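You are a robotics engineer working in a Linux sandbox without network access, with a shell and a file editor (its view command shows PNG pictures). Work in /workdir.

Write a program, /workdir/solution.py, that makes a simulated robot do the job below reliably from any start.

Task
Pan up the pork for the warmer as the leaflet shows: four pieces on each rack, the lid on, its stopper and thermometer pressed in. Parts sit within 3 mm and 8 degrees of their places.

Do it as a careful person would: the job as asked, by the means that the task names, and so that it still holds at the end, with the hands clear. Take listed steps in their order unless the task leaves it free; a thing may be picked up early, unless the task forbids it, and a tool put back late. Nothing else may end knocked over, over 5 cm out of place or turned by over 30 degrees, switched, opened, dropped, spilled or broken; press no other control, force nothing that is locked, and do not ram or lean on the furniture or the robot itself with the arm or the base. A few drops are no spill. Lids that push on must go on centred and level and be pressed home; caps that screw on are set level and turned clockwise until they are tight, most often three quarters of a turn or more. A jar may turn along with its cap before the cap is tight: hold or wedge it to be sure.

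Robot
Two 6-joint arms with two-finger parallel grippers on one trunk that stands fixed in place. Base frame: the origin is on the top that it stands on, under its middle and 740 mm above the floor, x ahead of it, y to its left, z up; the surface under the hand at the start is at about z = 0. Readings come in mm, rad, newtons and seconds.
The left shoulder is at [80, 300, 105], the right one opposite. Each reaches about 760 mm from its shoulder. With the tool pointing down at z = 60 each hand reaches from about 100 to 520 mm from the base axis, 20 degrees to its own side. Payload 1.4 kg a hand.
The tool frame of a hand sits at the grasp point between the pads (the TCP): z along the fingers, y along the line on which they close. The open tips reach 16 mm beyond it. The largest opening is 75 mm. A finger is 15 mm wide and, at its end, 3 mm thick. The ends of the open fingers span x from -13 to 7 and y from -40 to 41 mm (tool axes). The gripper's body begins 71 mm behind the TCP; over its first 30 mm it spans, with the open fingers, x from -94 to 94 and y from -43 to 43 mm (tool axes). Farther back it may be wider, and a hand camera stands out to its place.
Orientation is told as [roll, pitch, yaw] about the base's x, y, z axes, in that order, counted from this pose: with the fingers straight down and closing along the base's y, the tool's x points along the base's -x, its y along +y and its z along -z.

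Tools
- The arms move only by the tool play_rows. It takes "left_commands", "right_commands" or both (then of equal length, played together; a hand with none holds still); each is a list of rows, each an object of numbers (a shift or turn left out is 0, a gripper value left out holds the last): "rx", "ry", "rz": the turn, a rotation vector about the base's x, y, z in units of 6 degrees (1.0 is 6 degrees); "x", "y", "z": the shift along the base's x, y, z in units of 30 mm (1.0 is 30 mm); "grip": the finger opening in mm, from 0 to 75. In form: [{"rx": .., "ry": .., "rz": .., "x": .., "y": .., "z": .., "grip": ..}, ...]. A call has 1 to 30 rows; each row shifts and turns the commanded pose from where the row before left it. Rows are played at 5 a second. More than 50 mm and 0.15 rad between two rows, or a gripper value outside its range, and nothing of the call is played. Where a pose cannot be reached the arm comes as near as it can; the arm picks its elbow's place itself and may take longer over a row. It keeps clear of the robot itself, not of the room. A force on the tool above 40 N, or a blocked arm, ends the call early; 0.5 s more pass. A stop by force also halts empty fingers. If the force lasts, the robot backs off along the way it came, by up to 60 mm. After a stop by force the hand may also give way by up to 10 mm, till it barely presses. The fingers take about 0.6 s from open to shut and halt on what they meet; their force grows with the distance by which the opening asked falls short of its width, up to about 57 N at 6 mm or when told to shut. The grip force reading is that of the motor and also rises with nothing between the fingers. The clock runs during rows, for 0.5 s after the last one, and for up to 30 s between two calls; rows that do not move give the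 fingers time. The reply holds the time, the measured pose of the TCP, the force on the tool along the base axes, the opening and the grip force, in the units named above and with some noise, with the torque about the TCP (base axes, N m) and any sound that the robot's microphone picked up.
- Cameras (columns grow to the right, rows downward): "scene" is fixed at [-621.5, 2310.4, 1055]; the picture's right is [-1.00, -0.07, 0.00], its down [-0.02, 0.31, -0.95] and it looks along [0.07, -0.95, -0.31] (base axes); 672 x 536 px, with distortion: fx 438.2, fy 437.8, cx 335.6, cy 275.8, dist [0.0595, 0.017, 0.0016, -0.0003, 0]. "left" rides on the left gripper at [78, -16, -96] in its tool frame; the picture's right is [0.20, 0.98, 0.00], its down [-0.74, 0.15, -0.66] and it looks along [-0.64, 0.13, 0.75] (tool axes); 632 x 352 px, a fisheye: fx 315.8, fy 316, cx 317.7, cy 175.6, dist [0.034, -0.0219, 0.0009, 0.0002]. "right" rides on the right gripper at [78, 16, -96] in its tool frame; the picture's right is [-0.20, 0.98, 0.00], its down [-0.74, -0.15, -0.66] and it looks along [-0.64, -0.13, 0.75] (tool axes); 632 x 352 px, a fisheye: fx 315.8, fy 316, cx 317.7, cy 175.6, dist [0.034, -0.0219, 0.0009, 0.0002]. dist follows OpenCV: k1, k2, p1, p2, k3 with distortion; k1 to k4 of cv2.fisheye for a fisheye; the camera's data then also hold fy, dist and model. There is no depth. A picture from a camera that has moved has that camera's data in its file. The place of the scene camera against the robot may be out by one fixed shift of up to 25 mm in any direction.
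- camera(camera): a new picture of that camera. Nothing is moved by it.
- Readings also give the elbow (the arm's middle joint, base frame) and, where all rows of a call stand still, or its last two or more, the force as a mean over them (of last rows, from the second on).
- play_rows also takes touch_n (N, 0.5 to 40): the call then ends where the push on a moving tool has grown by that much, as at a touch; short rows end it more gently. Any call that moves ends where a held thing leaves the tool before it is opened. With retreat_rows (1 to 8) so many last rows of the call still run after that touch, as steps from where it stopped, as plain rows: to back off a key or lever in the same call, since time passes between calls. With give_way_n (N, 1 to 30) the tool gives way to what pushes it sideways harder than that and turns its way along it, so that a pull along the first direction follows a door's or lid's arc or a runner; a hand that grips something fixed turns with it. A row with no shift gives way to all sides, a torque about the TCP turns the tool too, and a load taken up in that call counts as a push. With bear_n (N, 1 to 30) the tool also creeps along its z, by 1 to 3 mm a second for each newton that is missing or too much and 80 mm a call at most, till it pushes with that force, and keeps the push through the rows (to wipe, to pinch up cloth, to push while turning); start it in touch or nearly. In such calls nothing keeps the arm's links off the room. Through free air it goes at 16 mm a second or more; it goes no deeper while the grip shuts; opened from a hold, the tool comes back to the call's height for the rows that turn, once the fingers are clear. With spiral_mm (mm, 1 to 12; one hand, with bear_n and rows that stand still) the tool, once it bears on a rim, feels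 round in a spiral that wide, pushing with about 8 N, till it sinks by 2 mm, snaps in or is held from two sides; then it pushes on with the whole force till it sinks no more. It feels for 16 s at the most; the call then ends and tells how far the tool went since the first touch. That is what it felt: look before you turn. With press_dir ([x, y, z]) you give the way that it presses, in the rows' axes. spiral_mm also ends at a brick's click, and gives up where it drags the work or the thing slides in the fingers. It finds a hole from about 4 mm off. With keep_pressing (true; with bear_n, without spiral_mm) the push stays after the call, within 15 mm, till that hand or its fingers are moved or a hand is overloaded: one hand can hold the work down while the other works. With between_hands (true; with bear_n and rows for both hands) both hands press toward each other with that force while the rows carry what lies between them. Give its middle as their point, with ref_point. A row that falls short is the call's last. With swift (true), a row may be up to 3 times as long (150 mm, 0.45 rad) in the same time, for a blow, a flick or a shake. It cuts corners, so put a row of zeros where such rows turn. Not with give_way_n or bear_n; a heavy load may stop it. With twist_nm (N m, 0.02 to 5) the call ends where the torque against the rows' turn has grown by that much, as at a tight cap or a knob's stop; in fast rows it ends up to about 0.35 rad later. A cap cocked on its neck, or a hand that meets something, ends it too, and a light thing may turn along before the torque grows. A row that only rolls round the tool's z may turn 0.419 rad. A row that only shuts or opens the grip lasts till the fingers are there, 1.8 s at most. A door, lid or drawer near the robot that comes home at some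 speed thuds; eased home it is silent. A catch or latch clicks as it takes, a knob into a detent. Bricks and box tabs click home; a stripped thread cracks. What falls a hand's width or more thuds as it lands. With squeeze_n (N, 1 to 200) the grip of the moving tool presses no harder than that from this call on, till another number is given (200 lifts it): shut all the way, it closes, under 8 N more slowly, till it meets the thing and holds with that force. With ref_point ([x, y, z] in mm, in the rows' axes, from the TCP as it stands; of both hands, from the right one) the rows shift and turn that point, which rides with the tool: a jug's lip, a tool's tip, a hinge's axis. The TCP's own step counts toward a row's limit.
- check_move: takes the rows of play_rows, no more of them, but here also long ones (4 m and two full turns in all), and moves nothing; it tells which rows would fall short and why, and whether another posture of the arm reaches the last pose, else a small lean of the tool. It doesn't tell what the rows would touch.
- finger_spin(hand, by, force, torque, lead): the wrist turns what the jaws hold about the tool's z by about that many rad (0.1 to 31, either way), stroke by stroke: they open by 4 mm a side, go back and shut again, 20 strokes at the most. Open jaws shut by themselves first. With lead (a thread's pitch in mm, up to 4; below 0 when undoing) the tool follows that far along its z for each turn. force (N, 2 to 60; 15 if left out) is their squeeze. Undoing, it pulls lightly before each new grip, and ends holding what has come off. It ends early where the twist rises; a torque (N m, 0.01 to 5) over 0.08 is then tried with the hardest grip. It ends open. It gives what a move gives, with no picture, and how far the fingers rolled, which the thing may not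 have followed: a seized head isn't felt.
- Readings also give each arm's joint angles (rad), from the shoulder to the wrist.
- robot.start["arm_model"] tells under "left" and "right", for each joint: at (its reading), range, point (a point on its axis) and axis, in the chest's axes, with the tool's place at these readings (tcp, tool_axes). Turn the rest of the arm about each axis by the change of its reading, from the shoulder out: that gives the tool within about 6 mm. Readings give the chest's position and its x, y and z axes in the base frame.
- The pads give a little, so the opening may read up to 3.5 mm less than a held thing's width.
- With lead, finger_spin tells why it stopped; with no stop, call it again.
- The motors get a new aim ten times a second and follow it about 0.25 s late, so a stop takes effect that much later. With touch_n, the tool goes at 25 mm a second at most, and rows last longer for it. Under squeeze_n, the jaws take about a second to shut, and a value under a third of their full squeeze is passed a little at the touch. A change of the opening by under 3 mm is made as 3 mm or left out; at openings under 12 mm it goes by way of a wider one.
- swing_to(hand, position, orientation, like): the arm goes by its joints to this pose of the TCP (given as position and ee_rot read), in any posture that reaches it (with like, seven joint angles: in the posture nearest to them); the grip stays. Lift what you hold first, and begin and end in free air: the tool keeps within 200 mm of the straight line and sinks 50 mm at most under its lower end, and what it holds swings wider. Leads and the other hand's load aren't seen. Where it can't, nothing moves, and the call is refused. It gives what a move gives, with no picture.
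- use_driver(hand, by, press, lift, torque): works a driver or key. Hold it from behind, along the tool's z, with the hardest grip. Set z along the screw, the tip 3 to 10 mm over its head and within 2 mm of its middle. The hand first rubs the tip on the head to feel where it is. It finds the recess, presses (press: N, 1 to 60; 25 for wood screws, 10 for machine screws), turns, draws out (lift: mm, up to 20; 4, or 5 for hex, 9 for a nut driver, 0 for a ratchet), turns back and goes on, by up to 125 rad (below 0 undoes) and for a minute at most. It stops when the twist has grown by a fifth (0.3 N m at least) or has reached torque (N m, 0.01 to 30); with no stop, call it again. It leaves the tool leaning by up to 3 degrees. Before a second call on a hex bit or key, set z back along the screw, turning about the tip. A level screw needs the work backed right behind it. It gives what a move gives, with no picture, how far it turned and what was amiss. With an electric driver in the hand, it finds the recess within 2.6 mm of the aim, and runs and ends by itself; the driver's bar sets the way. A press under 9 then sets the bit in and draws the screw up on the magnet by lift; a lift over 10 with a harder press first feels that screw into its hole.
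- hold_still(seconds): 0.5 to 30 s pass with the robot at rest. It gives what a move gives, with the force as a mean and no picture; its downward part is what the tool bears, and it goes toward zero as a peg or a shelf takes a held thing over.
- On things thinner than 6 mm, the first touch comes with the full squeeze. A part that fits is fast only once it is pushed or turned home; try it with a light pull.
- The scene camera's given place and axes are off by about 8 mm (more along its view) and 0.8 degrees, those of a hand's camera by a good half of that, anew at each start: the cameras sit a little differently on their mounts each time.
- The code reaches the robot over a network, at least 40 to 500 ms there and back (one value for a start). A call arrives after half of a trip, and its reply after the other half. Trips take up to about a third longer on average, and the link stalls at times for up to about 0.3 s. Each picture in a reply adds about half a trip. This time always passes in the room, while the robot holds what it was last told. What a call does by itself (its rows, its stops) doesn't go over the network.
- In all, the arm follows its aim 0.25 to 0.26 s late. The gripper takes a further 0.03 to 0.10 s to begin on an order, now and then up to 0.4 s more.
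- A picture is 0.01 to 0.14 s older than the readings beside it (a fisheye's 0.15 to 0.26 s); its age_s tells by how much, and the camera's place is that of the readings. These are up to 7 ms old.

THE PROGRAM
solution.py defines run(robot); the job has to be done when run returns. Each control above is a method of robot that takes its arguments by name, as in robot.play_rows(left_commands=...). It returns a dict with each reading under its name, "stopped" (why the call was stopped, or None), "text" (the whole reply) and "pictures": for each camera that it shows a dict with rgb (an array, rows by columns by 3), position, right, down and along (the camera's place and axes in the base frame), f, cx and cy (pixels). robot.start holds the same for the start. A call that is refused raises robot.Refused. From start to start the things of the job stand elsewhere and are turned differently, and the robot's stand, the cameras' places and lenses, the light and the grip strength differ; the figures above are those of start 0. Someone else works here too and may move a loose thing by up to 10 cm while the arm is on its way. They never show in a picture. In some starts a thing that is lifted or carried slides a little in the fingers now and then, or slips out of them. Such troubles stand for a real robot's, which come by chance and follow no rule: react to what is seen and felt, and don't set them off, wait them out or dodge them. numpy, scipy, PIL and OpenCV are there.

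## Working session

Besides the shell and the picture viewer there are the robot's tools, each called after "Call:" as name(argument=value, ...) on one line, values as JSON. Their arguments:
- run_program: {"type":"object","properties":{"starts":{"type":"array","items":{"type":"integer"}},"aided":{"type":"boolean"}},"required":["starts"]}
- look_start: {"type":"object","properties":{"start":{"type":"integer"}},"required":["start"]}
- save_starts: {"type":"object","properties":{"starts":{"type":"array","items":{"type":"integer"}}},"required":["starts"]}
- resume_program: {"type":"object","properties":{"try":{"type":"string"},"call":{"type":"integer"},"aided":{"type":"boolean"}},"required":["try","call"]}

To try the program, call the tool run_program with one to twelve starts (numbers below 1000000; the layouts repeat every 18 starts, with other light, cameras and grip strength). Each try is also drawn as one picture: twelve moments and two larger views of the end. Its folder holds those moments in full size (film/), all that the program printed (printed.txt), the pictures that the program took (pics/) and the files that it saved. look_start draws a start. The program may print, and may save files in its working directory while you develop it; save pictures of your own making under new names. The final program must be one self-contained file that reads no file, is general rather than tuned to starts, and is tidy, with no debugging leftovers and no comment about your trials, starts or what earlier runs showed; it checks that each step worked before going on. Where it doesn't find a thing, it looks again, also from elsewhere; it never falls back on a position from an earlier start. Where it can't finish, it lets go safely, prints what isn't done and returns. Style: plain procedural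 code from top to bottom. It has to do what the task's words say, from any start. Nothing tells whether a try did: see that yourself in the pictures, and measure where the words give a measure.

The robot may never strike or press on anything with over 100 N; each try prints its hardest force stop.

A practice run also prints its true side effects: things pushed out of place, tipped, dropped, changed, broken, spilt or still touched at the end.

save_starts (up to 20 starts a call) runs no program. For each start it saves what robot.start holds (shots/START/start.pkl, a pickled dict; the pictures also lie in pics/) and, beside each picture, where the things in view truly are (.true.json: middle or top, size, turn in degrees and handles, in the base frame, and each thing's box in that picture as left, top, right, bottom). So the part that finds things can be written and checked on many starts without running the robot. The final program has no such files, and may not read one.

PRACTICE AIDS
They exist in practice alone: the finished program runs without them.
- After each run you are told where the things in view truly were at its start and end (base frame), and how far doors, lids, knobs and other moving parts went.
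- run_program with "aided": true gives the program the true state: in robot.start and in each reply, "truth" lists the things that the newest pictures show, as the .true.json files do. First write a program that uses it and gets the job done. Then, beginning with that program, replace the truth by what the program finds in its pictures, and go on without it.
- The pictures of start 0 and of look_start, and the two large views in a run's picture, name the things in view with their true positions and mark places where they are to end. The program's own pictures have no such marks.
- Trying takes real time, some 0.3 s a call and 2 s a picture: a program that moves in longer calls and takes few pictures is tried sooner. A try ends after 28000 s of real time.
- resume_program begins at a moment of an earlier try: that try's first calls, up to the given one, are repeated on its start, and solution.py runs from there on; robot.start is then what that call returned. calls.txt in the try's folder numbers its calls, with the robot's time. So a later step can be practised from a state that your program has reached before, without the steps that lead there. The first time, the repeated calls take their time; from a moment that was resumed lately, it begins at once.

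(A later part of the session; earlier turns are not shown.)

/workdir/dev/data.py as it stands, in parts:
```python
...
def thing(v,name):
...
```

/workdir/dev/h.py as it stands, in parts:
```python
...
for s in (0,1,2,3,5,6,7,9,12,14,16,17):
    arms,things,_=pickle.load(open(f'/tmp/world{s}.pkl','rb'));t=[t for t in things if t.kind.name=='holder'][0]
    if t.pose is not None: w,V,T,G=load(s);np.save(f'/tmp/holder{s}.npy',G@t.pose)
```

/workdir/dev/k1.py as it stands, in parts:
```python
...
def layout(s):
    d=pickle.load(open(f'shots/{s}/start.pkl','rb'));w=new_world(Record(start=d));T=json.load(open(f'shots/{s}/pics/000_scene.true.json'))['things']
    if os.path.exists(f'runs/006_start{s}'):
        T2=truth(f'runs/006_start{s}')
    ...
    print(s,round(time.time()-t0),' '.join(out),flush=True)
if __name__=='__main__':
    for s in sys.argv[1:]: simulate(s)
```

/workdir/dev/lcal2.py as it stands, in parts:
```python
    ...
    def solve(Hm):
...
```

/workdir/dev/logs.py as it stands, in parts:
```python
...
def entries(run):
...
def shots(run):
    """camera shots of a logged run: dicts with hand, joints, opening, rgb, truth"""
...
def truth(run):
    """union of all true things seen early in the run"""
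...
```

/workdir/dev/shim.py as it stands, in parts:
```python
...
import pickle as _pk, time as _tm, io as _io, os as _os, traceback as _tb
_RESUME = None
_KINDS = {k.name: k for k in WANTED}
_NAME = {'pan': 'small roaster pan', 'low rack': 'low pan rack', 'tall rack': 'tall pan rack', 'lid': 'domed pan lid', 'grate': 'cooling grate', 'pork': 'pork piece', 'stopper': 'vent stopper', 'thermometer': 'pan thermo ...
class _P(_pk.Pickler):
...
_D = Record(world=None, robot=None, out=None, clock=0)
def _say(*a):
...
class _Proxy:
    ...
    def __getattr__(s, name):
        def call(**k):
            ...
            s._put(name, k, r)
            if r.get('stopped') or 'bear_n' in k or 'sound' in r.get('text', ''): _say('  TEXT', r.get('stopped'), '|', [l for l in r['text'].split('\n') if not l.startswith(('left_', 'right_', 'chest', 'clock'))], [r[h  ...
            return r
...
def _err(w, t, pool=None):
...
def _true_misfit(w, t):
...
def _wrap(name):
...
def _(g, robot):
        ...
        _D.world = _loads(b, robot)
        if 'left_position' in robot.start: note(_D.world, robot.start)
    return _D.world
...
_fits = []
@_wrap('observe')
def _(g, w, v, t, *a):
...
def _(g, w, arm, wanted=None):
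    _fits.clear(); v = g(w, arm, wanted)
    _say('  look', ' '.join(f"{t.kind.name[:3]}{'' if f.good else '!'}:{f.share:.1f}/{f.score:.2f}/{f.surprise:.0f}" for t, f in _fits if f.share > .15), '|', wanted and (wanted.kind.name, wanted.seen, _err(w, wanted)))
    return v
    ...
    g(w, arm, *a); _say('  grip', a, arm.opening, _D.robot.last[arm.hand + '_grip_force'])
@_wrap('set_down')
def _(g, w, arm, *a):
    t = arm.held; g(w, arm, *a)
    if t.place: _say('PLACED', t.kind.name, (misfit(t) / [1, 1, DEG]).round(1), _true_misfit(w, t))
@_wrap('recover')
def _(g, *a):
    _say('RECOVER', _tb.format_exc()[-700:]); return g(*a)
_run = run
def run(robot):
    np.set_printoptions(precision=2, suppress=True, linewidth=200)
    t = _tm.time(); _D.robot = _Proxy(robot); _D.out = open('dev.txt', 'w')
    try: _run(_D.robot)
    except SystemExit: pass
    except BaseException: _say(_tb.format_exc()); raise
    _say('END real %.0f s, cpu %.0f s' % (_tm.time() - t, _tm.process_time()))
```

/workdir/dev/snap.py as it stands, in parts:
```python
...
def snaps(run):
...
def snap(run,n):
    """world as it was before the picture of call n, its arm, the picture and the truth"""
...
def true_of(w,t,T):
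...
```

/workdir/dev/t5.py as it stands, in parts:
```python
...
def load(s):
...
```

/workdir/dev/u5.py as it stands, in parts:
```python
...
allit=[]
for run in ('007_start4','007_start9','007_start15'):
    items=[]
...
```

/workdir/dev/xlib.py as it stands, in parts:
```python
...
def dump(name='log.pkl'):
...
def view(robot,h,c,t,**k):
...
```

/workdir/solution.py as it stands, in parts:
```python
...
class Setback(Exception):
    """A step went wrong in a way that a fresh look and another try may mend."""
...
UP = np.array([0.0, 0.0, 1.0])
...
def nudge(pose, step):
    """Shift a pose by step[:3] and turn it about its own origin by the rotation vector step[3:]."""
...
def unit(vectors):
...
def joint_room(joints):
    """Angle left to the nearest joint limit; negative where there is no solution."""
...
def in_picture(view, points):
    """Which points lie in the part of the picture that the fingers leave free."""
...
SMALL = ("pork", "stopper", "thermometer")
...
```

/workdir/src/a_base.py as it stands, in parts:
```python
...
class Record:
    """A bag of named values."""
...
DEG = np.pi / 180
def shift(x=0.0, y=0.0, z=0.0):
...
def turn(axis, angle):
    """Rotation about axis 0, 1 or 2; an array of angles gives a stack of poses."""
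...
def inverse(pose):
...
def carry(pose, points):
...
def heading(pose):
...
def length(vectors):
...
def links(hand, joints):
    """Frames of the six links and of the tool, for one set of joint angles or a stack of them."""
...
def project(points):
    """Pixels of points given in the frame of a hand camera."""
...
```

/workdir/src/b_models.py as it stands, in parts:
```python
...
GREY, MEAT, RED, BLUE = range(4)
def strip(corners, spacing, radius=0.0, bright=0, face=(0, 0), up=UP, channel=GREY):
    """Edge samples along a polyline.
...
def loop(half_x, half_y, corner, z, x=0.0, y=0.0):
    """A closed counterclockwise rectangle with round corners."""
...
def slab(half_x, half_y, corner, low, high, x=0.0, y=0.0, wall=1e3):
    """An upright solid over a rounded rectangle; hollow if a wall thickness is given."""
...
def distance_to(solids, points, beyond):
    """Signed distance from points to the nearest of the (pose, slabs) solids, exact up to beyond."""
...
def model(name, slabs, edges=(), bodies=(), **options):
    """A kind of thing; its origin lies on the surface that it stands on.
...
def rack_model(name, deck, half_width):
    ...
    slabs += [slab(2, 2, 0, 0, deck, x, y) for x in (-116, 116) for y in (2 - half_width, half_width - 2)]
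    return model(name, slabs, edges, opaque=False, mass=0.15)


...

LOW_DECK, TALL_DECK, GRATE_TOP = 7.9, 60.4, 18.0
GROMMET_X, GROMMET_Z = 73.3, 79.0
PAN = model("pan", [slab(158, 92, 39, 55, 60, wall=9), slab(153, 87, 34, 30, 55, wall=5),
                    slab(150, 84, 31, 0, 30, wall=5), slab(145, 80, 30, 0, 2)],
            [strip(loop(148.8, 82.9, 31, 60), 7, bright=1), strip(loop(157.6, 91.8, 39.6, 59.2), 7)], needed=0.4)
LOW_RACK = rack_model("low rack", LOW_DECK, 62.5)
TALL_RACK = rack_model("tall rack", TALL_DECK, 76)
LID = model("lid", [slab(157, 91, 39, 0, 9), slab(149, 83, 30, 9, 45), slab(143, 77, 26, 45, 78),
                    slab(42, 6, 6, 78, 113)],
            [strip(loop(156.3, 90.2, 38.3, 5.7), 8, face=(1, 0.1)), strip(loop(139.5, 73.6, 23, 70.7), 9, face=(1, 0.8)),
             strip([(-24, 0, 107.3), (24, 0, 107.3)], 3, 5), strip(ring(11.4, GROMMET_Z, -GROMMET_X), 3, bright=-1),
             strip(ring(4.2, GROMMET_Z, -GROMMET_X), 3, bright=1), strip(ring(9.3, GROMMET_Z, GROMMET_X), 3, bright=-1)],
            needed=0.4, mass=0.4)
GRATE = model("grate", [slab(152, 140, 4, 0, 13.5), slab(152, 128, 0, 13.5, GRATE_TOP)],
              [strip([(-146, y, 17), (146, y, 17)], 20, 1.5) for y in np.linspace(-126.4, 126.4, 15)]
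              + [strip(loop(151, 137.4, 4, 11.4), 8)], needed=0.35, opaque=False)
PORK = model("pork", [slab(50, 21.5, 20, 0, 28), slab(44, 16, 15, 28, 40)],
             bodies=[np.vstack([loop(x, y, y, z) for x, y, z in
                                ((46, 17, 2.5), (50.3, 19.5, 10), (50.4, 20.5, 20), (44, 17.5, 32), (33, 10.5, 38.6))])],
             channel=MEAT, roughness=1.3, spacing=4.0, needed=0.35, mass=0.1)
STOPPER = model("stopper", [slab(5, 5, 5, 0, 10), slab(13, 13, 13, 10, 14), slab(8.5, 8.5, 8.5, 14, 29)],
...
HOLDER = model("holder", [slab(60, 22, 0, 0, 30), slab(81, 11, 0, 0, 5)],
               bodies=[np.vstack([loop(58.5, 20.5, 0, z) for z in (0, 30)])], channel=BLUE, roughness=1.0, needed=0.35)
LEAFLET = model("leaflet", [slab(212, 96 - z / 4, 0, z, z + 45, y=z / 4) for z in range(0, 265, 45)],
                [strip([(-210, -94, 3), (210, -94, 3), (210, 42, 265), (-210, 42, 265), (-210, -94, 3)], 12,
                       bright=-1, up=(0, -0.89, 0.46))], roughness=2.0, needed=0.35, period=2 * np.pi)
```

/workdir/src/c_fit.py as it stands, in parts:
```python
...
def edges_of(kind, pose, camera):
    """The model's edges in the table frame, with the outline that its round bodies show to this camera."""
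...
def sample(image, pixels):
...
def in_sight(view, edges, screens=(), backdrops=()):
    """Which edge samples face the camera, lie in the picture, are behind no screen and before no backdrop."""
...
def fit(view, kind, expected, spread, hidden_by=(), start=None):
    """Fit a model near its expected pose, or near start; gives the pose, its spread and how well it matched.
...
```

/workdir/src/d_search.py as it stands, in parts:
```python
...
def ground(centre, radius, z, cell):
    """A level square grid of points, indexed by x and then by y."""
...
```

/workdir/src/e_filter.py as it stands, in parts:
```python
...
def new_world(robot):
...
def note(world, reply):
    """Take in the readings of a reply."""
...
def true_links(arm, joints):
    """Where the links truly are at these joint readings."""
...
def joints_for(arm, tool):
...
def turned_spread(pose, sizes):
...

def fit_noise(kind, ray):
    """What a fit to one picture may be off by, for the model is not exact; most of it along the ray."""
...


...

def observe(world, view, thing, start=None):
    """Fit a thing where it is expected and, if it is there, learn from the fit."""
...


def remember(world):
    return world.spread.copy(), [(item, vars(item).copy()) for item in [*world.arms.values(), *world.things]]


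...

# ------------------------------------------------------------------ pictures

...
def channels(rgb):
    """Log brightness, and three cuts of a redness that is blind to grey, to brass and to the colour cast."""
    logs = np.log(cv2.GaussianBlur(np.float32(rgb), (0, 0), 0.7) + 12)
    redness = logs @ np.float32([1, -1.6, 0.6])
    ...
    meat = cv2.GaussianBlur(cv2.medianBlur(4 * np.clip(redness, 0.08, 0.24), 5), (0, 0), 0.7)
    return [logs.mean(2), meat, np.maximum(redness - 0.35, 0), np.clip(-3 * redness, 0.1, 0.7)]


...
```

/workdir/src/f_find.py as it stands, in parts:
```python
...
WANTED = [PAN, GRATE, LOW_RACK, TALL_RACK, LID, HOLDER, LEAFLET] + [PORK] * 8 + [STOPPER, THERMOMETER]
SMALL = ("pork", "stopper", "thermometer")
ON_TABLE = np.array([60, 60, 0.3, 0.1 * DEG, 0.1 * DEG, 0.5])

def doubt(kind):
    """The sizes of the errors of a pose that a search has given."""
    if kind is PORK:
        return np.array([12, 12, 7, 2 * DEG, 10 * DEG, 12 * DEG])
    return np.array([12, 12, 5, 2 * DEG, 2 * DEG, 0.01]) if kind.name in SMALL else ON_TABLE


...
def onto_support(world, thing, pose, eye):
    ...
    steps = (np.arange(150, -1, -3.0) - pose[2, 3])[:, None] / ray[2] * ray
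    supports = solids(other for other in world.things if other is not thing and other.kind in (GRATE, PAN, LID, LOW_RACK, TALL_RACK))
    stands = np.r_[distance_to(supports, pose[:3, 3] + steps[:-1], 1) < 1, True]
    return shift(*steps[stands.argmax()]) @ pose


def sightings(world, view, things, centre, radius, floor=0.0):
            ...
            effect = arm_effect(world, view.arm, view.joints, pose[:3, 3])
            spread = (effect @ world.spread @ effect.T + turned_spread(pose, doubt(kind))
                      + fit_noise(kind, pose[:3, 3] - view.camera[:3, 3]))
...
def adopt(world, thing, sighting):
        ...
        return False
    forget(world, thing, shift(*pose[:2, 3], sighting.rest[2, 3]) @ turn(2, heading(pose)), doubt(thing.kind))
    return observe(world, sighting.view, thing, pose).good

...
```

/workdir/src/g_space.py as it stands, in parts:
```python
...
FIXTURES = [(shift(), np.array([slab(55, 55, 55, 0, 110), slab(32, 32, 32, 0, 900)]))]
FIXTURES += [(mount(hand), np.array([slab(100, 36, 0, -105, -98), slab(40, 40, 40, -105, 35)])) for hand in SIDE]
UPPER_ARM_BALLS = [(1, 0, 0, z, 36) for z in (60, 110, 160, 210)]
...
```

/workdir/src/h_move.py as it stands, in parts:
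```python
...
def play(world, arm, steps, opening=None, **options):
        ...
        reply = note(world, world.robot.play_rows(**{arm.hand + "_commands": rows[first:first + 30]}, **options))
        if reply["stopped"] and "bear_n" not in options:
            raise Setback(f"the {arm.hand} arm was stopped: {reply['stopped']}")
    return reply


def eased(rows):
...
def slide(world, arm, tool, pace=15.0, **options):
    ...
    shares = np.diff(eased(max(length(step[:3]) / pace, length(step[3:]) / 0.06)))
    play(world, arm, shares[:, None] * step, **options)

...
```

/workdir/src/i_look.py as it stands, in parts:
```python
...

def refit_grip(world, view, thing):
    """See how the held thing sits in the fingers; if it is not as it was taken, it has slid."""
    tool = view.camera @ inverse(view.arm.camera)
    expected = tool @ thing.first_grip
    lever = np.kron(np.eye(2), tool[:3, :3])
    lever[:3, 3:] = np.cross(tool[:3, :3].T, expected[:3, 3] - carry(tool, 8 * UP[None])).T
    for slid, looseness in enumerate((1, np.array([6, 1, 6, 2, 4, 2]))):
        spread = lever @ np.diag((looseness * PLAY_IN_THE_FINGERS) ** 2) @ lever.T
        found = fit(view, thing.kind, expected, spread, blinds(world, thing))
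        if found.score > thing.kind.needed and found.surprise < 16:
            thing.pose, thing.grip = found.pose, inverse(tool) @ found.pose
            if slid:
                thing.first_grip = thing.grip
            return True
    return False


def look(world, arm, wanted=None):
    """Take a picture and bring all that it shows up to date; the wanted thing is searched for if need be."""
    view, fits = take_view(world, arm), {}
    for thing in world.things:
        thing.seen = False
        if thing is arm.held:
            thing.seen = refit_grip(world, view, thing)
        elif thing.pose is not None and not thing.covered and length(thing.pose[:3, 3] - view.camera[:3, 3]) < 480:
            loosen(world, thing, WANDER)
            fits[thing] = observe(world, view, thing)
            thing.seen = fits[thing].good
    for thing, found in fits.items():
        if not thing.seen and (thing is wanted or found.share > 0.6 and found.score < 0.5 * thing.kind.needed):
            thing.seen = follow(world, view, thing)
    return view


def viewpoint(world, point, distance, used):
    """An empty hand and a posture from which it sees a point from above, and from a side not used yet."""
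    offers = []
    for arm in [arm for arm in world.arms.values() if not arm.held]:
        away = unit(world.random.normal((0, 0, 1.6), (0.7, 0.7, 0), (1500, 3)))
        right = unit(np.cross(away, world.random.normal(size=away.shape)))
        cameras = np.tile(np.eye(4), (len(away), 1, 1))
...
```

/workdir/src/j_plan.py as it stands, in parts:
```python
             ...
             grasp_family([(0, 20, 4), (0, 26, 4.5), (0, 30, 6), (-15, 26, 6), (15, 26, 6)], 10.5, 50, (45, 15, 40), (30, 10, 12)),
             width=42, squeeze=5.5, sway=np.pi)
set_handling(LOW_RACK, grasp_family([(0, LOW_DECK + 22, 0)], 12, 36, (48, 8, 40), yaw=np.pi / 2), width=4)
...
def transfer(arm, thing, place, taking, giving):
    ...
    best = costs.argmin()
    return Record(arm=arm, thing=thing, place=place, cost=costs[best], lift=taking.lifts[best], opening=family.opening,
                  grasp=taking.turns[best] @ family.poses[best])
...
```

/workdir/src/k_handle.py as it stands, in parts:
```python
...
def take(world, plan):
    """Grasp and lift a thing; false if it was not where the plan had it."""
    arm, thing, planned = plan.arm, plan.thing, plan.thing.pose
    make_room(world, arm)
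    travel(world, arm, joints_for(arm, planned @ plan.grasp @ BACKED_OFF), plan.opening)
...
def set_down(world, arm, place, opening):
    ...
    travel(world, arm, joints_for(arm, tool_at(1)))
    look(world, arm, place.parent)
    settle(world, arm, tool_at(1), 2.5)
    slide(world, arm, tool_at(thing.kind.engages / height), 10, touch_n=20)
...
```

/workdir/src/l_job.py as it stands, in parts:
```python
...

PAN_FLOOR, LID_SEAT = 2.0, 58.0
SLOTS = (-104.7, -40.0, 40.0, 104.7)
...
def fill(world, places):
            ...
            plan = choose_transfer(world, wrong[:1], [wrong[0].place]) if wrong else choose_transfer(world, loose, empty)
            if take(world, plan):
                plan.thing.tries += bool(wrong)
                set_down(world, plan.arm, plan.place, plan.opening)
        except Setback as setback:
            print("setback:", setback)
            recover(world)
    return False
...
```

```bash
cd /workdir; cat > dev/u7.py <<'E'
from snap import *
w,arm,rgb,T=snap('007_start4',266)
for q in ([1.452,-0.805,2.601,1.119,2.407,1.311],[1.093,-0.873,2.684,0.759,2.295,0.763]):
    fr=links('right',np.array(q));B=np.vstack([ARM_BALLS,hand_balls(arm,56)]);c,r=placed_balls(fr,B)
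    for name,S in (('mast',FIXTURES[:1]),('base',FIXTURES[1:])):
        g=distance_to(S,c,100)-r;i=g.argmin();print(name,g[i].round(1),B[i],c[i].round())
    o,orad=placed_balls(fr,UPPER_ARM_BALLS);g=(length(c[:,None]-o)-orad-r[:,None])[len(ARM_BALLS):];print('upper',g.min().round(1));print('elbow',fr[2,:3,3].round(),'wrist',fr[4,:3,3].round())
import json
for s in range(18):
    U=[]
    for f in glob.glob(f'shots/{s}/pics/*.true.json'):
        for t in json.load(open(f))['things']:
            if t['tilt']>2 and t not in U and not any(u['centre']==t['centre'] for u in U): U.append(t)
    print(s,[(u['name'][:8],u['tilt'],u['centre'],u['size'],u['foot_top_z']) for u in U])
E
OMP_NUM_THREADS=1 python3 dev/u7.py
```

```text
mast 59.0 [ 2.  0.  0.  0. 42.] [  40. -469.  288.]
base 35.0 [  6.  -9. -27. -86.  16.] [ 111. -225.  140.]
upper 60.4
elbow [  40. -469.  288.] wrist [  72. -202.  220.]
mast 59.0 [ 2.  0.  0.  0. 42.] [ -24. -462.  275.]
base 39.5 [   6.   55.    0. -112.   18.] [  91. -207.  101.]
upper 76.3
elbow [ -24. -462.  275.] wrist [ 111. -202.  212.]
0 [('pork pie', 14, [469.0, -287.0, 29.0], [101.0, 44.0, 40.0], [-2.0, 61.0])]
1 [('pork pie', 124, [231.0, -313.0, 22.0], [101.0, 44.0, 40.0], [-8.0, 51.0])]
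2 []
3 []
4 []
5 [('pork pie', 14, [179.0, -59.0, 30.0], [101.0, 44.0, 40.0], [-3.0, 62.0]), ('pork pie', 18, [185.0, -155.0, 29.0], [101.0, 44.0, 40.0], [-6.0, 64.0])]
6 [('pork pie', 124, [219.0, -304.0, 22.0], [101.0, 44.0, 40.0], [-8.0, 51.0])]
7 [('pork pie', 88, [525.0, 64.0, 22.0], [101.0, 44.0, 40.0], [-1.0, 45.0])]
8 []
9 [('pork pie', 124, [191.0, -505.0, 22.0], [101.0, 44.0, 40.0], [-8.0, 51.0])]
10 [('pork pie', 24, [164.0, -228.0, 24.0], [101.0, 44.0, 40.0], [-4.0, 51.0])]
11 [('pork pie', 19, [194.0, -258.0, 32.0], [101.0, 44.0, 40.0], [-4.0, 69.0]), ('pork pie', 14, [456.0, -587.0, 29.0], [101.0, 44.0, 40.0], [-2.0, 61.0])]
12 [('pork pie', 20, [196.0, 32.0, 33.0], [101.0, 44.0, 40.0], [-3.0, 70.0]), ('pork pie', 16, [176.0, -62.0, 27.0], [101.0, 44.0, 40.0], [-5.0, 60.0]), ('pork pie', 124, [154.0, -178.0, 22.0], [101.0, 44.0, 40.0], [-8.0, 51.0]), ('pork pie', 124, [521.0, -269.0, 22.0], [101.0, 44.0, 40.0], [-8.0, 51.0])]
13 []
14 [('pork pie', 19, [117.0, -33.0, 31.0], [101.0, 44.0, 40.0], [-5.0, 67.0]), ('pork pie', 24, [383.0, -303.0, 35.0], [101.0, 44.0, 40.0], [-6.0, 76.0])]
15 [('pork pie', 19, [229.0, -262.0, 32.0], [101.0, 44.0, 40.0], [-4.0, 68.0]), ('pork pie', 17, [138.0, 39.0, 31.0], [101.0, 44.0, 40.0], [-3.0, 65.0])]
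16 [('pork pie', 88, [260.0, -304.0, 22.0], [101.0, 44.0, 40.0], [-1.0, 44.0])]
17 [('pork pie', 17, [243.0, -475.0, 31.0], [101.0, 44.0, 40.0], [-5.0, 67.0])]
```

```bash
cd /workdir; python3 - <<'E'
import re
def sub(f,a,b,c=1):
    s=open('src/'+f).read(); assert s.count(a)>=1,(f,a); open('src/'+f,'w').write(s.replace(a,b,c))
sub('e_filter.py','''    """Log brightness, and three cuts of a redness that is blind to grey, to brass and to the colour cast."""
''','''    """Local contrast, and three cuts of a redness that is blind to grey, to brass and to the colour cast."""
    grey = cv2.GaussianBlur(np.float32(rgb).mean(2), (0, 0), 0.5) + 12
''')
sub('e_filter.py','return [logs.mean(2), meat,','return [grey / cv2.GaussianBlur(grey, (0, 0), 12), meat,')
sub('b_models.py','return model(name, slabs, edges, opaque=False, mass=0.15)','return model(name, slabs, edges, mass=0.15)')
sub('b_models.py','slab(145, 80, 30, 0, 2)]','slab(145, 80, 30, 0, PAN_FLOOR)]')
sub('b_models.py','LOW_DECK, TALL_DECK, GRATE_TOP = 7.9, 60.4, 18.0','PAN_FLOOR, LOW_DECK, TALL_DECK, GRATE_TOP = 4.0, 7.9, 60.4, 18.0')
sub('b_models.py','strip(loop(148.8, 82.9, 31, 60), 7, bright=1), strip(loop(157.6, 91.8, 39.6, 59.2), 7)','strip(loop(148.8, 82.9, 31, 60), 7, bright=1), strip(loop(157.6, 91.8, 39.6, 59.2), 7)')
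sub('l_job.py','PAN_FLOOR, LID_SEAT = 2.0, 58.0','LID_SEAT = 58.0')
E
OMP_NUM_THREADS=1 python3 dev/u5.py | cut -c60-
cat > dev/u8.py <<'E'
from snap import *
import lib
for run in ('007_start4','007_start9','007_start15'):
    items=[]
    for n,(h,d,f) in list(snaps(run).items()):
        w,arm,rgb,T=snap(run,n);v=take_view(w,arm)
        for t in w.things:
            if t.kind is PORK and t is not arm.held and not t.covered and length(t.pose[:3,3]-v.camera[:3,3])<300:
                u=true_of(w,t,T)
                if u is None or u['tilt']>2 or length(middle(PORK,w.gauge@t.pose)-u['centre'])>12: continue
                p=inverse(w.gauge)@shift(*u['centre'][:2],u['centre'][2]-20)@turn(2,u['yaw']*DEG);b=blinds(w,t)
                if in_sight(v,edges_of(PORK,p,v.camera),*b).mean()>.6: items.append((v,p,b,t.place is not None))
    for r in (1.3,1.8,2.3):
        PORK.roughness=r;R=[]
        for v,p,b,placed in items:
            f=fit(v,PORK,p,turned_spread(p,[1.5,1.5,1,.01,.01,.02])+fit_noise(PORK,p[:3,3]-v.camera[:3,3]),b);R.append((placed,f.score,f.surprise,*(p[:3,:3].T@f.step[:3])))
        R=np.array(R)
        print(run,r,*[f'| placed {k} n {len(x)} score {np.percentile(x[:,1],[0,10,50])} surprise {np.percentile(x[:,2],[50,90,100]).round()} rms {np.sqrt((x[:,3:]**2).mean(0)).round(1)}' for k in (0,1) for x in [R[R[:,0]==k]]])
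E
OMP_NUM_THREADS=1 python3 dev/u8.py
```

```text
0.668; 1 0.724; 0.8 0.695; 0.7 0.673; {'ix': 149.34, 'iy': 82.9, 'ir': 30.71, 'iz': 59.76, 'ox': 157.55, 'oy': 92.46, 'oz': 59.26, 'or': 39.98}

 1 0.749; 1 0.761; 0.8 0.725; 0.7 0.705; {'ix': 149.42, 'iy': 83.04, 'ir': 30.82, 'iz': 59.83, 'ox': 158.21, 'oy': 91.98, 'oz': 58.7, 'or': 39.85}

1 0.741; 1 0.769; 0.8 0.748; 0.7 0.743; {'ix': 149.18, 'iy': 83.23, 'ir': 31.51, 'iz': 59.86, 'ox': 156.86, 'oy': 91.07, 'oz': 59.88, 'or': 39.15}
007_start4 1.3 | placed 0 n 24 score [0.23 0.35 0.42] surprise [4. 7. 8.] rms [3.4 1.5 1.8] | placed 1 n 21 score [0.23 0.36 0.45] surprise [3. 5. 6.] rms [3.2 2.2 2.1]
007_start4 1.8 | placed 0 n 24 score [0.34 0.43 0.54] surprise [3. 6. 7.] rms [3.8 1.9 2.1] | placed 1 n 21 score [0.37 0.46 0.57] surprise [3. 4. 4.] rms [3.2 2.2 2.2]
007_start4 2.3 | placed 0 n 24 score [0.44 0.5  0.64] surprise [3. 5. 7.] rms [4.  2.  2.4] | placed 1 n 21 score [0.46 0.54 0.64] surprise [2. 3. 4.] rms [3.2 2.2 2.3]
007_start9 1.3 | placed 0 n 15 score [0.31 0.33 0.43] surprise [2. 7. 9.] rms [2.4 0.8 1.5] | placed 1 n 19 score [0.26 0.27 0.43] surprise [2. 4. 7.] rms [2.2 1.3 1.8]
007_start9 1.8 | placed 0 n 15 score [0.43 0.45 0.56] surprise [2. 6. 6.] rms [2.6 0.8 1.8] | placed 1 n 19 score [0.4  0.41 0.53] surprise [2. 3. 5.] rms [2.3 1.2 1.8]
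007_start9 2.3 | placed 0 n 15 score [0.51 0.55 0.64] surprise [1. 5. 6.] rms [2.6 0.8 2. ] | placed 1 n 19 score [0.53 0.54 0.63] surprise [1. 3. 3.] rms [2.4 1.2 1.8]
007_start15 1.3 | placed 0 n 20 score [0.25 0.33 0.44] surprise [3. 7. 9.] rms [2.6 1.7 2. ] | placed 1 n 61 score [0.14 0.26 0.39] surprise [ 3.  6. 12.] rms [2.9 1.8 3. ]
007_start15 1.8 | placed 0 n 20 score [0.37 0.44 0.56] surprise [3. 6. 7.] rms [2.7 1.8 2.2] | placed 1 n 61 score [0.14 0.33 0.48] surprise [2. 4. 9.] rms [3.1 1.7 3.1]
007_start15 2.3 | placed 0 n 20 score [0.48 0.53 0.64] surprise [ 2.  5. 10.] rms [2.7 1.8 2.6] | placed 1 n 61 score [0.21 0.28 0.57] surprise [1. 4. 7.] rms [3.1 1.8 3.2]
```

```bash
cd /workdir; python3 - <<'E'
def sub(f,a,b,c=1):
    s=open('src/'+f).read(); assert s.count(a)>=1,(f,a); open('src/'+f,'w').write(s.replace(a,b,c))
def cut(f,a,b,new):
    s=open('src/'+f).read(); i=s.index(a); j=s.index(b,i) if b else len(s); open('src/'+f,'w').write(s[:i]+new+s[j:])
sub('b_models.py','loop(148.8, 82.9, 31, 60), 7, bright=1), strip(loop(157.6, 91.8, 39.6, 59.2), 7)','loop(149.3, 83, 31, 59.8), 7, bright=1), strip(loop(157.6, 91.9, 39.7, 59.3), 7)')
sub('b_models.py','roughness=1.3, spacing=4.0, needed=0.35','roughness=2.0, spacing=4.0, needed=0.4')
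cut('e_filter.py','def observe(','def remember(','''def examine(world, view, thing, start=None):
    """Fit a thing where it is expected."""
    aim(world, view)
    centre = thing.pose[:3, 3]
    effect = -arm_effect(world, view.arm, view.joints, centre)
    effect[:, thing.slot] = np.eye(6)
    spread = effect @ world.spread @ effect.T + fit_noise(thing.kind, centre - view.camera[:3, 3])
    found = fit(view, thing.kind, thing.pose, spread, blinds(world, thing), start)
    found.good = found.score > thing.kind.needed and found.share > 0.15 and found.surprise < 28
    found.effect, found.prior = effect, spread
    return found


def observe(world, view, thing, start=None):
    """Fit a thing where it is expected and, if it is there, learn from the fit."""
    found = examine(world, view, thing, start)
    if found.good:
        absorb(world, found.effect, found.prior, found.step, found.spread)
    return found


def measure_pork(world, view, thing):
    """Centre a piece between its extremes as seen from above: the pieces differ in shape but fill the same box."""
    aim(world, view)
    grid = ground((0, 0), 64, 18, 0.5)[:, 68:-68]
    meat = sample(view.images[MEAT], project(carry(inverse(view.camera) @ thing.pose, grid))) > 0.5
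    labels = cv2.connectedComponents(cv2.morphologyEx(np.uint8(meat), cv2.MORPH_OPEN, np.ones((5, 5))))[1]
    spots = grid[labels == np.bincount(labels[labels > 0], minlength=2).argmax()][:, :2]
    excess = np.abs(np.ptp(spots, axis=0) - PORK_BOX)
    if np.any(excess > 7):
        return False
    effect = -arm_effect(world, view.arm, view.joints, thing.pose[:3, 3])
    effect[:, thing.slot] = np.eye(6)
    effect = thing.pose[:3, :2].T @ effect[:3]
    noise = np.diag(np.array([0.6, 0.9]) ** 2 + (excess / 3) ** 2)
    spread = effect @ world.spread @ effect.T + noise
    absorb(world, effect, spread, (spots.min(0) + spots.max(0)) / 2, np.zeros((2, 2)))
    return True


''')
sub('b_models.py','GROMMET_X, GROMMET_Z = 73.3, 79.0\n','GROMMET_X, GROMMET_Z = 73.3, 79.0\nPORK_BOX = np.array([101.0, 44.0])\n')
sub('f_find.py','''def doubt(kind):
    """The sizes of the errors of a pose that a search has given."""
    if kind is PORK:
        return np.array([12, 12, 7, 2 * DEG, 10 * DEG, 12 * DEG])
''','''def supports(world, thing):
    return solids(other for other in world.things if other is not thing and other.kind in (GRATE, PAN, LID, LOW_RACK, TALL_RACK))


def doubt(world, thing, pose):
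    """The sizes of the errors of a pose that a search has given; pork may lie aslant on an edge."""
    kind = thing.kind
    if kind is PORK:
        ends = carry(pose, np.array([(x, 0, 0) for x in np.linspace(-52, 52, 9)]))
        gaps = distance_to(supports(world, thing), ends, 5)
        level = gaps.max() < 3 or (gaps.min() > 5 and abs(pose[2, 3]) < 3)
        return np.array([12, 12, 2 if level else 7, 1 * DEG, (1 if level else 12) * DEG, 12 * DEG])
''')
sub('f_find.py','''    supports = solids(other for other in world.things if other is not thing and other.kind in (GRATE, PAN, LID, LOW_RACK, TALL_RACK))
    stands = np.r_[distance_to(supports, pose''','''    stands = np.r_[distance_to(supports(world, thing), pose''')
sub('f_find.py','turned_spread(pose, doubt(kind))','turned_spread(pose, doubt(world, thing, pose))')
sub('f_find.py','''    forget(world, thing, shift(*pose[:2, 3], sighting.rest[2, 3]) @ turn(2, heading(pose)), doubt(thing.kind))
''','''    rest = shift(*pose[:2, 3], sighting.rest[2, 3]) @ turn(2, heading(pose))
    forget(world, thing, rest, doubt(world, thing, rest))
''')
E
cat > dev/t1.py <<'E'
# offline survey test on logged runs
from lib import *
import lib,sys,time
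NAME={'pan':'small roaster pan','low rack':'low pan rack','tall rack':'tall pan rack','lid':'domed pan lid','grate':'cooling grate','pork':'pork piece','stopper':'vent stopper','thermometer':'pan thermometer','leaflet':'leaflet'}
def replay(run,upto=42):
    L=entries(run);S={v['n']:v for v in shots(run)}
    rob=Record(start=L[0][3]);w=new_world(rob);V=[]
    for n,name,a,d in L[1:]:
        if len(V)==20: break
        if 'left_position' in d: note(w,d)
        if n in S:
            rob.camera=lambda camera:{'pictures':{camera:{'rgb':S[n]['rgb']}}};arm=w.arms[S[n]['hand']];v=take_view(w,arm);v.n=n;v.rgb=S[n]['rgb'];V.append(v)
            if arm.opening>70: f=find_camera_mount(arm,v);v.mount=(round(f.score,2),round(f.surprise))
    return w,V
def gauge(w,T):
    A=[];B=[]
    for t in w.things:
        if t.pose is not None and t.kind in(PAN,GRATE,LOW_RACK,TALL_RACK,LID): A.append(t.pose[:2,3]);B.append([u for u in T if u['name']==NAME[t.kind.name]][0]['centre'][:2])
    A=np.array(A);B=np.array(B);a=A-A.mean(0);b=B-B.mean(0);th=np.arctan2((a[:,0]*b[:,1]-a[:,1]*b[:,0]).sum(),(a*b).sum());return shift(*B.mean(0))@turn(2,th)@shift(*-A.mean(0))
ERR=[]
def compare(w,T,verbose=True):
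    G=gauge(w,T);out=''
    for t in w.things:
        if t.pose is None: out+=f' MISSING {t.kind.name} |';continue
        if t.kind is HOLDER: continue
        p=G@t.pose;c=middle(t.kind,p);us=[u for u in T if u['name']==NAME[t.kind.name]]
        if not us: out+=f' notruth {t.kind.name} {c} |';continue
        u=min(us,key=lambda u:length(c-u['centre']));e=turn(2,-heading(p))[:3,:3]@(c-u['centre']);dy=((heading(p)/DEG-u['yaw']+90)%180-90)*(t.kind.period>0)
        dt=np.arccos(min(p[2,2],1))/DEG-u['tilt']
        if t.kind is PORK and u['tilt']<3: ERR.append([*e,dy,dt])
        bad=np.abs(e).max()>(3 if t.kind is not LEAFLET else 10) or abs(dy)>4 or 6<abs(dt)<60
        if bad or verbose: out+=f" {t.kind.name[:4]} {e.round(1)} {dy:.1f} t{u['tilt']}/{u['tilt']+dt:.0f} |"
    return out
def surveyed(run):
    w,V=replay(run);tours=[V,[]];lib.tour=lambda w,stray=0:tours.pop(0);survey(w);return w,V,truth(run)
if __name__=='__main__':
  for s in sys.argv[1:]:
    run='runs/'+s if 'start' in s else f'runs/006_start{s}';t0=time.process_time();w,V,T=surveyed(run)
    print(s,round(time.process_time()-t0),compare(w,T,len(sys.argv)==2),flush=True)
    pickle.dump((w.arms,w.things,w.spread),open(f'/tmp/world{s}.pkl','wb'))
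  print('pork rms',np.sqrt(np.mean(np.square(ERR),0)))
E
(OMP_NUM_THREADS=1 python3 dev/t1.py 0 1 2 3 5 6 > /tmp/a.txt 2>&1 & OMP_NUM_THREADS=1 python3 dev/t1.py 7 9 12 14 16 17 > /tmp/b.txt 2>&1; wait); cat /tmp/a.txt /tmp/b.txt
```

```text
0 36 
1 37 
2 36  pork [ 3.   0.1 -0.1] -0.2 t0/1 |
3 39 
5 39 
6 36  pork [ 1.1  1.  -3.2] 1.4 t12/2 | pork [-1.1 -4.   1.5] -1.0 t124/1 | stop [ 2.9  0.6 -3.1] -0.0 t0/1 |
pork rms [1.16 0.84 0.82 1.04 1.65]
7 36  stop [ 2.2  0.2 -3.5] -0.0 t0/0 |
9 37 
12 38 
14 39 
16 37 
17 38  pork [-1.1 -0.4 -4. ] 1.3 t17/13 |
pork rms [1.33 0.91 0.72 1.16 0.83]
```

```bash
cd /workdir; python3 - <<'E'
def sub(f,a,b,c=1):
    s=open('src/'+f).read(); assert s.count(a)>=1,(f,a); open('src/'+f,'w').write(s.replace(a,b,c))
def cut(f,a,b,new):
    s=open('src/'+f).read(); i=s.index(a); j=s.index(b,i) if b else len(s); open('src/'+f,'w').write(s[:i]+new+s[j:])
cut('i_look.py','def refit_grip(',None,'''def refit_grip(world, view, thing):
    """See how the held thing sits in the fingers; if it is not as it was taken, it has slid."""
    tool = view.camera @ inverse(view.arm.camera)
    expected = tool @ thing.first_grip
    lever = np.kron(np.eye(2), tool[:3, :3])
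    lever[:3, 3:] = np.cross(tool[:3, :3].T, expected[:3, 3] - carry(tool, 8 * UP[None])).T
    noise = fit_noise(thing.kind, expected[:3, 3] - view.camera[:3, 3])
    for slid, looseness in enumerate((1, np.array([6, 1, 6, 2, 4, 2]))):
        spread = lever @ np.diag((looseness * PLAY_IN_THE_FINGERS) ** 2) @ lever.T
        found = fit(view, thing.kind, expected, spread + noise, blinds(world, thing))
        if found.score > thing.kind.needed and found.surprise < 16:
            if slid or is_exact(thing.kind):
                thing.pose = nudge(expected, spread @ np.linalg.solve(spread + noise, found.step))
                thing.grip = inverse(tool) @ thing.pose
            if slid:
                thing.first_grip = thing.grip
            return True
    return False


def look(world, arm, wanted=None):
    """Take a picture and bring all that it shows up to date; what has clearly gone, or is wanted, is searched for."""
    view, fits = take_view(world, arm), {}
    for thing in sorted(world.things, key=lambda thing: (thing.kind.roughness, thing.kind is PAN)):
        thing.seen = False
        if thing is arm.held:
            thing.seen = refit_grip(world, view, thing)
        elif thing.pose is not None and not thing.covered and length(thing.pose[:3, 3] - view.camera[:3, 3]) < 480:
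            loosen(world, thing, WANDER)
            fits[thing] = found = (observe if is_exact(thing.kind) else examine)(world, view, thing)
            thing.seen = found.good and (is_exact(thing.kind) or found.surprise < 10)
    for thing, found in fits.items():
        gone = found.share > 0.6 and found.score < 0.4 * thing.kind.needed and not thing.place
        if not thing.seen and (thing is wanted or gone):
            thing.seen = follow(world, view, thing) or (found.score > 0.7 * thing.kind.needed and found.surprise < 16)
    return view


def viewpoint(world, points, distance, stray, used):
    """An empty hand and a posture from which it sees some points from above, and from a side not used yet."""
    centre, offers = points.mean(0), []
    screens = solids(thing for thing in world.things if thing.kind.opaque)
    for arm in [arm for arm in world.arms.values() if not arm.held]:
        away = unit(world.random.normal(UP, (stray, stray, 0), (8000, 3)))
        cameras = np.tile(np.eye(4), (len(away), 1, 1))
        cameras[:, :3, :3] = Rotation.random(len(away), world.random).as_matrix()
        cameras[:, :3, 3] = centre + away * distance * world.random.uniform(0.9, 1.25, (len(away), 1))
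        joints = joints_for(arm, cameras @ inverse(arm.camera))
        good = np.flatnonzero((joint_room(joints) > 0.08) & (np.sum(cameras[:, :3, 2] * away, 1) < -0.6))
        hidden = 1 - in_picture(Record(camera=cameras[good], free=free_pixels(arm)), points).mean(1)
        sight_lines = centre + away[good, None] * np.linspace(60, distance, 12)[:, None]
        costs = 4000 * hidden + length((joints[good] - arm.joints) * LEVERS) + 1000 * (1 - away[good, 2])
        costs += sum(800 * np.exp(-(length(away[good] - side) / 0.4) ** 2) for side in used)
        costs += 2000 * (distance_to(screens, sight_lines, 5).min(1) < 5)
        free = clearance(arm, joints[good], obstacles(world), arm.opening) > MARGIN_ON_THE_WAY
        offers += [(cost, arm, joints[index], away[index]) for cost, index in zip(costs[free], good[free])]
    if not offers:
        raise Setback("no place to look from")
    _, arm, posture, side = min(offers, key=lambda offer: offer[0])
    used.append(side)
    return arm, posture


def look_at(world, thing, margin, distance, stray, used):
    """Go and look at a thing and at a margin round it; stray is how far from straight above that may be."""
    half_x, half_y = (thing.kind.slabs[:, 3:5] + thing.kind.slabs[:, 6:7]).max(0) + margin
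    points = carry(thing.pose, strip(loop(half_x, half_y, margin, middle(thing.kind, shift())[2]), half_x / 3)[:, :3])
    arm, posture = viewpoint(world, points, distance, stray, used)
    make_room(world, arm)
    travel(world, arm, posture)
    return look(world, arm, thing)


def seek(world, thing):
    """Look for a thing from several sides of where it was, and at last on the whole table."""
    used = []
    for margin, distance in ((30, 240), (80, 320), (80, 320), (80, 320)) if thing.pose is not None else ():
        look_at(world, thing, margin, distance, 0.4, used)
        if thing.seen:
            return
    thing.pose = thing.place = None
    find_missing(world, tour(world, 0.1))


def inspect(world, thing):
    """Measure a thing from straight above."""
    view = look_at(world, thing, 10, 190 if thing.kind.name in SMALL else 260, 0.05, [])
    if not thing.seen:
        seek(world, thing)
    elif thing.kind is PORK:
        measure_pork(world, view, thing)
''')
sub('e_filter.py','def fit_noise(','''def is_exact(kind):
    """Whether a model is so true to its thing that any view of it tells where it is."""
    return kind.roughness < 1


def fit_noise(''')
sub('h_move.py','''        if reply["stopped"] and "bear_n" not in options:
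            raise Setback(f"the {arm.hand} arm was stopped: {reply['stopped']}")
''','''        if reply["stopped"] and "bear_n" not in options:
            raise Setback(f"the {arm.hand} arm was stopped: {reply['stopped']}")
        if "out of reach" in reply["text"]:
            raise Setback(f"the {arm.hand} arm fell short of its goal")
''')
sub('h_move.py','''    play(world, arm, shares[:, None] * step, **options)''','''    play(world, arm, np.r_[shares, 0][:, None] * step, **options)''')
sub('g_space.py','slab(40, 40, 40, -105, 35)','slab(40, 40, 40, -105, 35), slab(85, 85, 85, -30, 45)')
sub('j_plan.py','squeeze=5.5','squeeze=60')
sub('l_job.py','''                set_down(world, plan.arm, plan.place, plan.opening)
''','''                set_down(world, plan.arm, plan.place, plan.opening)
                if not kind.press:
                    inspect(world, plan.thing)
''')
sub('l_job.py','''            if take(world, plan):''','''            if kind is PORK and not wrong:
                inspect(world, plan.thing)
            if take(world, plan):''')
sub('k_handle.py','''    arm, thing, planned = plan.arm, plan.thing, plan.thing.pose
''','''    arm, thing, planned = plan.arm, plan.thing, plan.pose
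''')
sub('j_plan.py','Record(arm=arm, thing=thing, place=place,','Record(arm=arm, thing=thing, pose=thing.pose, place=place,')
sub('k_handle.py','''    look(world, arm, place.parent)
''','''    look(world, arm, place.parent)
''')
E
cat >> dev/shim.py <<'E'
E
python3 - <<'E'
s=open('/workdir/dev/shim.py').read()
s=s.replace('''@_wrap('set_down')
def _(g, w, arm, *a):
    t = arm.held; g(w, arm, *a)
    if t.place: _say('PLACED', t.kind.name, (misfit(t) / [1, 1, DEG]).round(1), _true_misfit(w, t))
''','''@_wrap('set_down')
def _(g, w, arm, *a):
    t = arm.held; g(w, arm, *a)
    if t.place: _say('PLACED', t.kind.name, (misfit(t) / [1, 1, DEG]).round(1), _true_misfit(w, t))
@_wrap('inspect')
def _(g, w, t):
    b = _err(w, t, _D.robot.all[:0]); g(w, t)
    if t.pose is not None: _say('INSPECT', t.kind.name, w.things.index(t), b, '=>', _err(w, t), *(((misfit(t) / [1, 1, DEG]).round(1), _true_misfit(w, t)) if t.place else ()))
@_wrap('measure_pork')
def _(g, w, v, t):
    r = g(w, v, t); _say('  MEASURE', r, (inverse(t.pose) @ v.camera)[:3, 3].round()); return r
@_wrap('assemble')
def _(g, w):
    if _MODE == 'lid':
        for places in steps_of_the_leaflet(w)[4:]:
            if not fill(w, places): return
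    else: g(w)
''')
s=s.replace("_RESUME = None\n","_RESUME = None\n_MODE = None\n")
s=s.replace("@_wrap('observe')","@_wrap('examine')")
s=s.replace("(wanted.kind.name, wanted.seen, _err(w, wanted))","f'{wanted.kind.name} {wanted.seen} {_err(w, wanted)}'")
s=s.replace("if not l.startswith(('left_', 'right_', 'chest', 'clock'))","if not l.startswith(('left_', 'right_', 'chest', 'clock', 'left joints', 'right joints', 'stopped'))")
s=s.replace("if r.get('stopped') or 'bear_n' in k","if r.get('stopped') or 'out of reach' in r.get('text', '') or 'bear_n' in k")
open('/workdir/dev/shim.py','w').write(s)
E
cat > dev/mk.sh <<'E'
#!/bin/bash
# [MODE=x] mk.sh [run call] : development build;  mk.sh final : clean build
cd /workdir
cat src/[a-y]_*.py > solution.py
[ "$1" = final ] && exit
cat dev/shim.py >> solution.py
[ -n "$1" ] && sed -i "s|^_RESUME = None|_RESUME = ('/workdir/runs/$1', $2)|" solution.py
[ -n "$MODE" ] && sed -i "s|^_MODE = None|_MODE = '$MODE'|" solution.py
python3 -c "import solution"
E
cat > dev/u9.py <<'E'
from snap import *
import time
for run,n in (('007_start4',206),('007_start9',235),('007_start15',290),('007_start4',260)):
    w,arm,rgb,T=snap(run,n)
    for t in w.things:
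        if t.kind in (PORK,LOW_RACK,LID) and not t.covered:
            half_x, half_y = (t.kind.slabs[:, 3:5] + t.kind.slabs[:, 6:7]).max(0) + 10
            points = carry(t.pose, strip(loop(half_x, half_y, 10, middle(t.kind, shift())[2]), half_x / 3)[:, :3])
            t0=time.time();a,q=viewpoint(w,points,190 if t.kind is PORK else 260,.05,[]);cam=true_links(a,q)[6]@a.camera
            print(t.kind.name[:3],t.pose[:2,3].round(),a.hand[0],(inverse(t.pose)@cam)[:3,3].round(),in_picture(Record(camera=cam,free=free_pixels(a)),points).mean().round(2),end=' | ')
    print(round(time.time()-t0,2))
E
OMP_NUM_THREADS=1 python3 dev/u9.py
```

```text
low [311. 268.] l [  1.  -5. 282.] 0.78 | lid [526. 249.] l [  5.  28. 378.] 0.74 | por [ 372. -304.] r [ 22.   2. 253.] 1.0 | por [ 407. -154.] r [ -7.  -2. 229.] 1.0 | por [146. -34.] l [ 29.  17. 245.] 1.0 | por [ 242. -209.] r [ 12.  24. 250.] 1.0 | por [309. 162.] l [ -5.   4. 211.] 1.0 | por [311. 229.] l [ -2.  -7. 246.] 1.0 | por [313. 308.] l [  4.  23. 220.] 1.0 | por [315. 372.] l [  4. -13. 217.] 1.0 | 0.09
low [209.  43.] r [  2. -22. 342.] 1.0 | lid [623.  25.] r [ 16. -12. 292.] 0.26 | por [213. 148.] l [  7.  -7. 229.] 1.0 | por [210.  81.] l [ -0.   6. 238.] 1.0 | por [ 560. -410.] r [ -0.   2. 242.] 1.0 | por [210.   2.] l [ 22.   9. 234.] 1.0 | por [ 200. -502.] r [ 19.  10. 227.] 1.0 | por [ 341. -450.] r [ 14. -10. 243.] 1.0 | por [ 377. -306.] r [  2. -20. 252.] 1.0 | por [203. -61.] l [ 19.   3. 211.] 1.0 | 0.11
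low [319. 236.] l [-11.  -8. 292.] 0.78 | lid [564. 229.] l [ 11.   3. 336.] 0.68 | por [319. 276.] l [  3.   4. 218.] 1.0 | por [ 577. -179.] r [-28.  -3. 230.] 1.0 | por [ 223. -259.] r [ 54.  21. 250.] 1.0 | por [ 375. -315.] r [-20.  13. 235.] 1.0 | por [321. 341.] l [ -5.   1. 227.] 1.0 | por [319. 196.] l [-26.   1. 209.] 1.0 | por [319. 132.] l [ -1.  17. 225.] 1.0 | por [143.  38.] l [-71.  -3. 211.] 1.0 | 0.11
lid [527. 249.] l [ 21.   8. 363.] 0.68 | por [ 373. -305.] r [ 24.   5. 238.] 1.0 | por [306. 229.] l [  5.   7. 252.] 1.0 | por [146. -34.] l [ 17.  31. 245.] 1.0 | por [ 242. -209.] r [-15.  25. 208.] 1.0 | 0.09
```

```bash
cd /workdir; python3 - <<'E'
def sub(f,a,b,c=1):
    s=open('src/'+f).read(); assert s.count(a)>=1,(f,a); open('src/'+f,'w').write(s.replace(a,b,c))
sub('i_look.py','''260, 0.05, [])''','''260, 0.02, [])''')
sub('i_look.py','''        measure_pork(world, view, thing)
''','''        measure_pork(world, view, thing)
    elif thing.kind is LID:
        scores = []
        for _ in range(2):
            scores.append(examine(world, view, thing).score)
            thing.pose = thing.pose @ turn(2, np.pi)
        thing.pose = thing.pose @ turn(2, np.pi * np.argmax(scores))
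''')
E
MODE=lid dev/mk.sh
```

```text
(no output)
```

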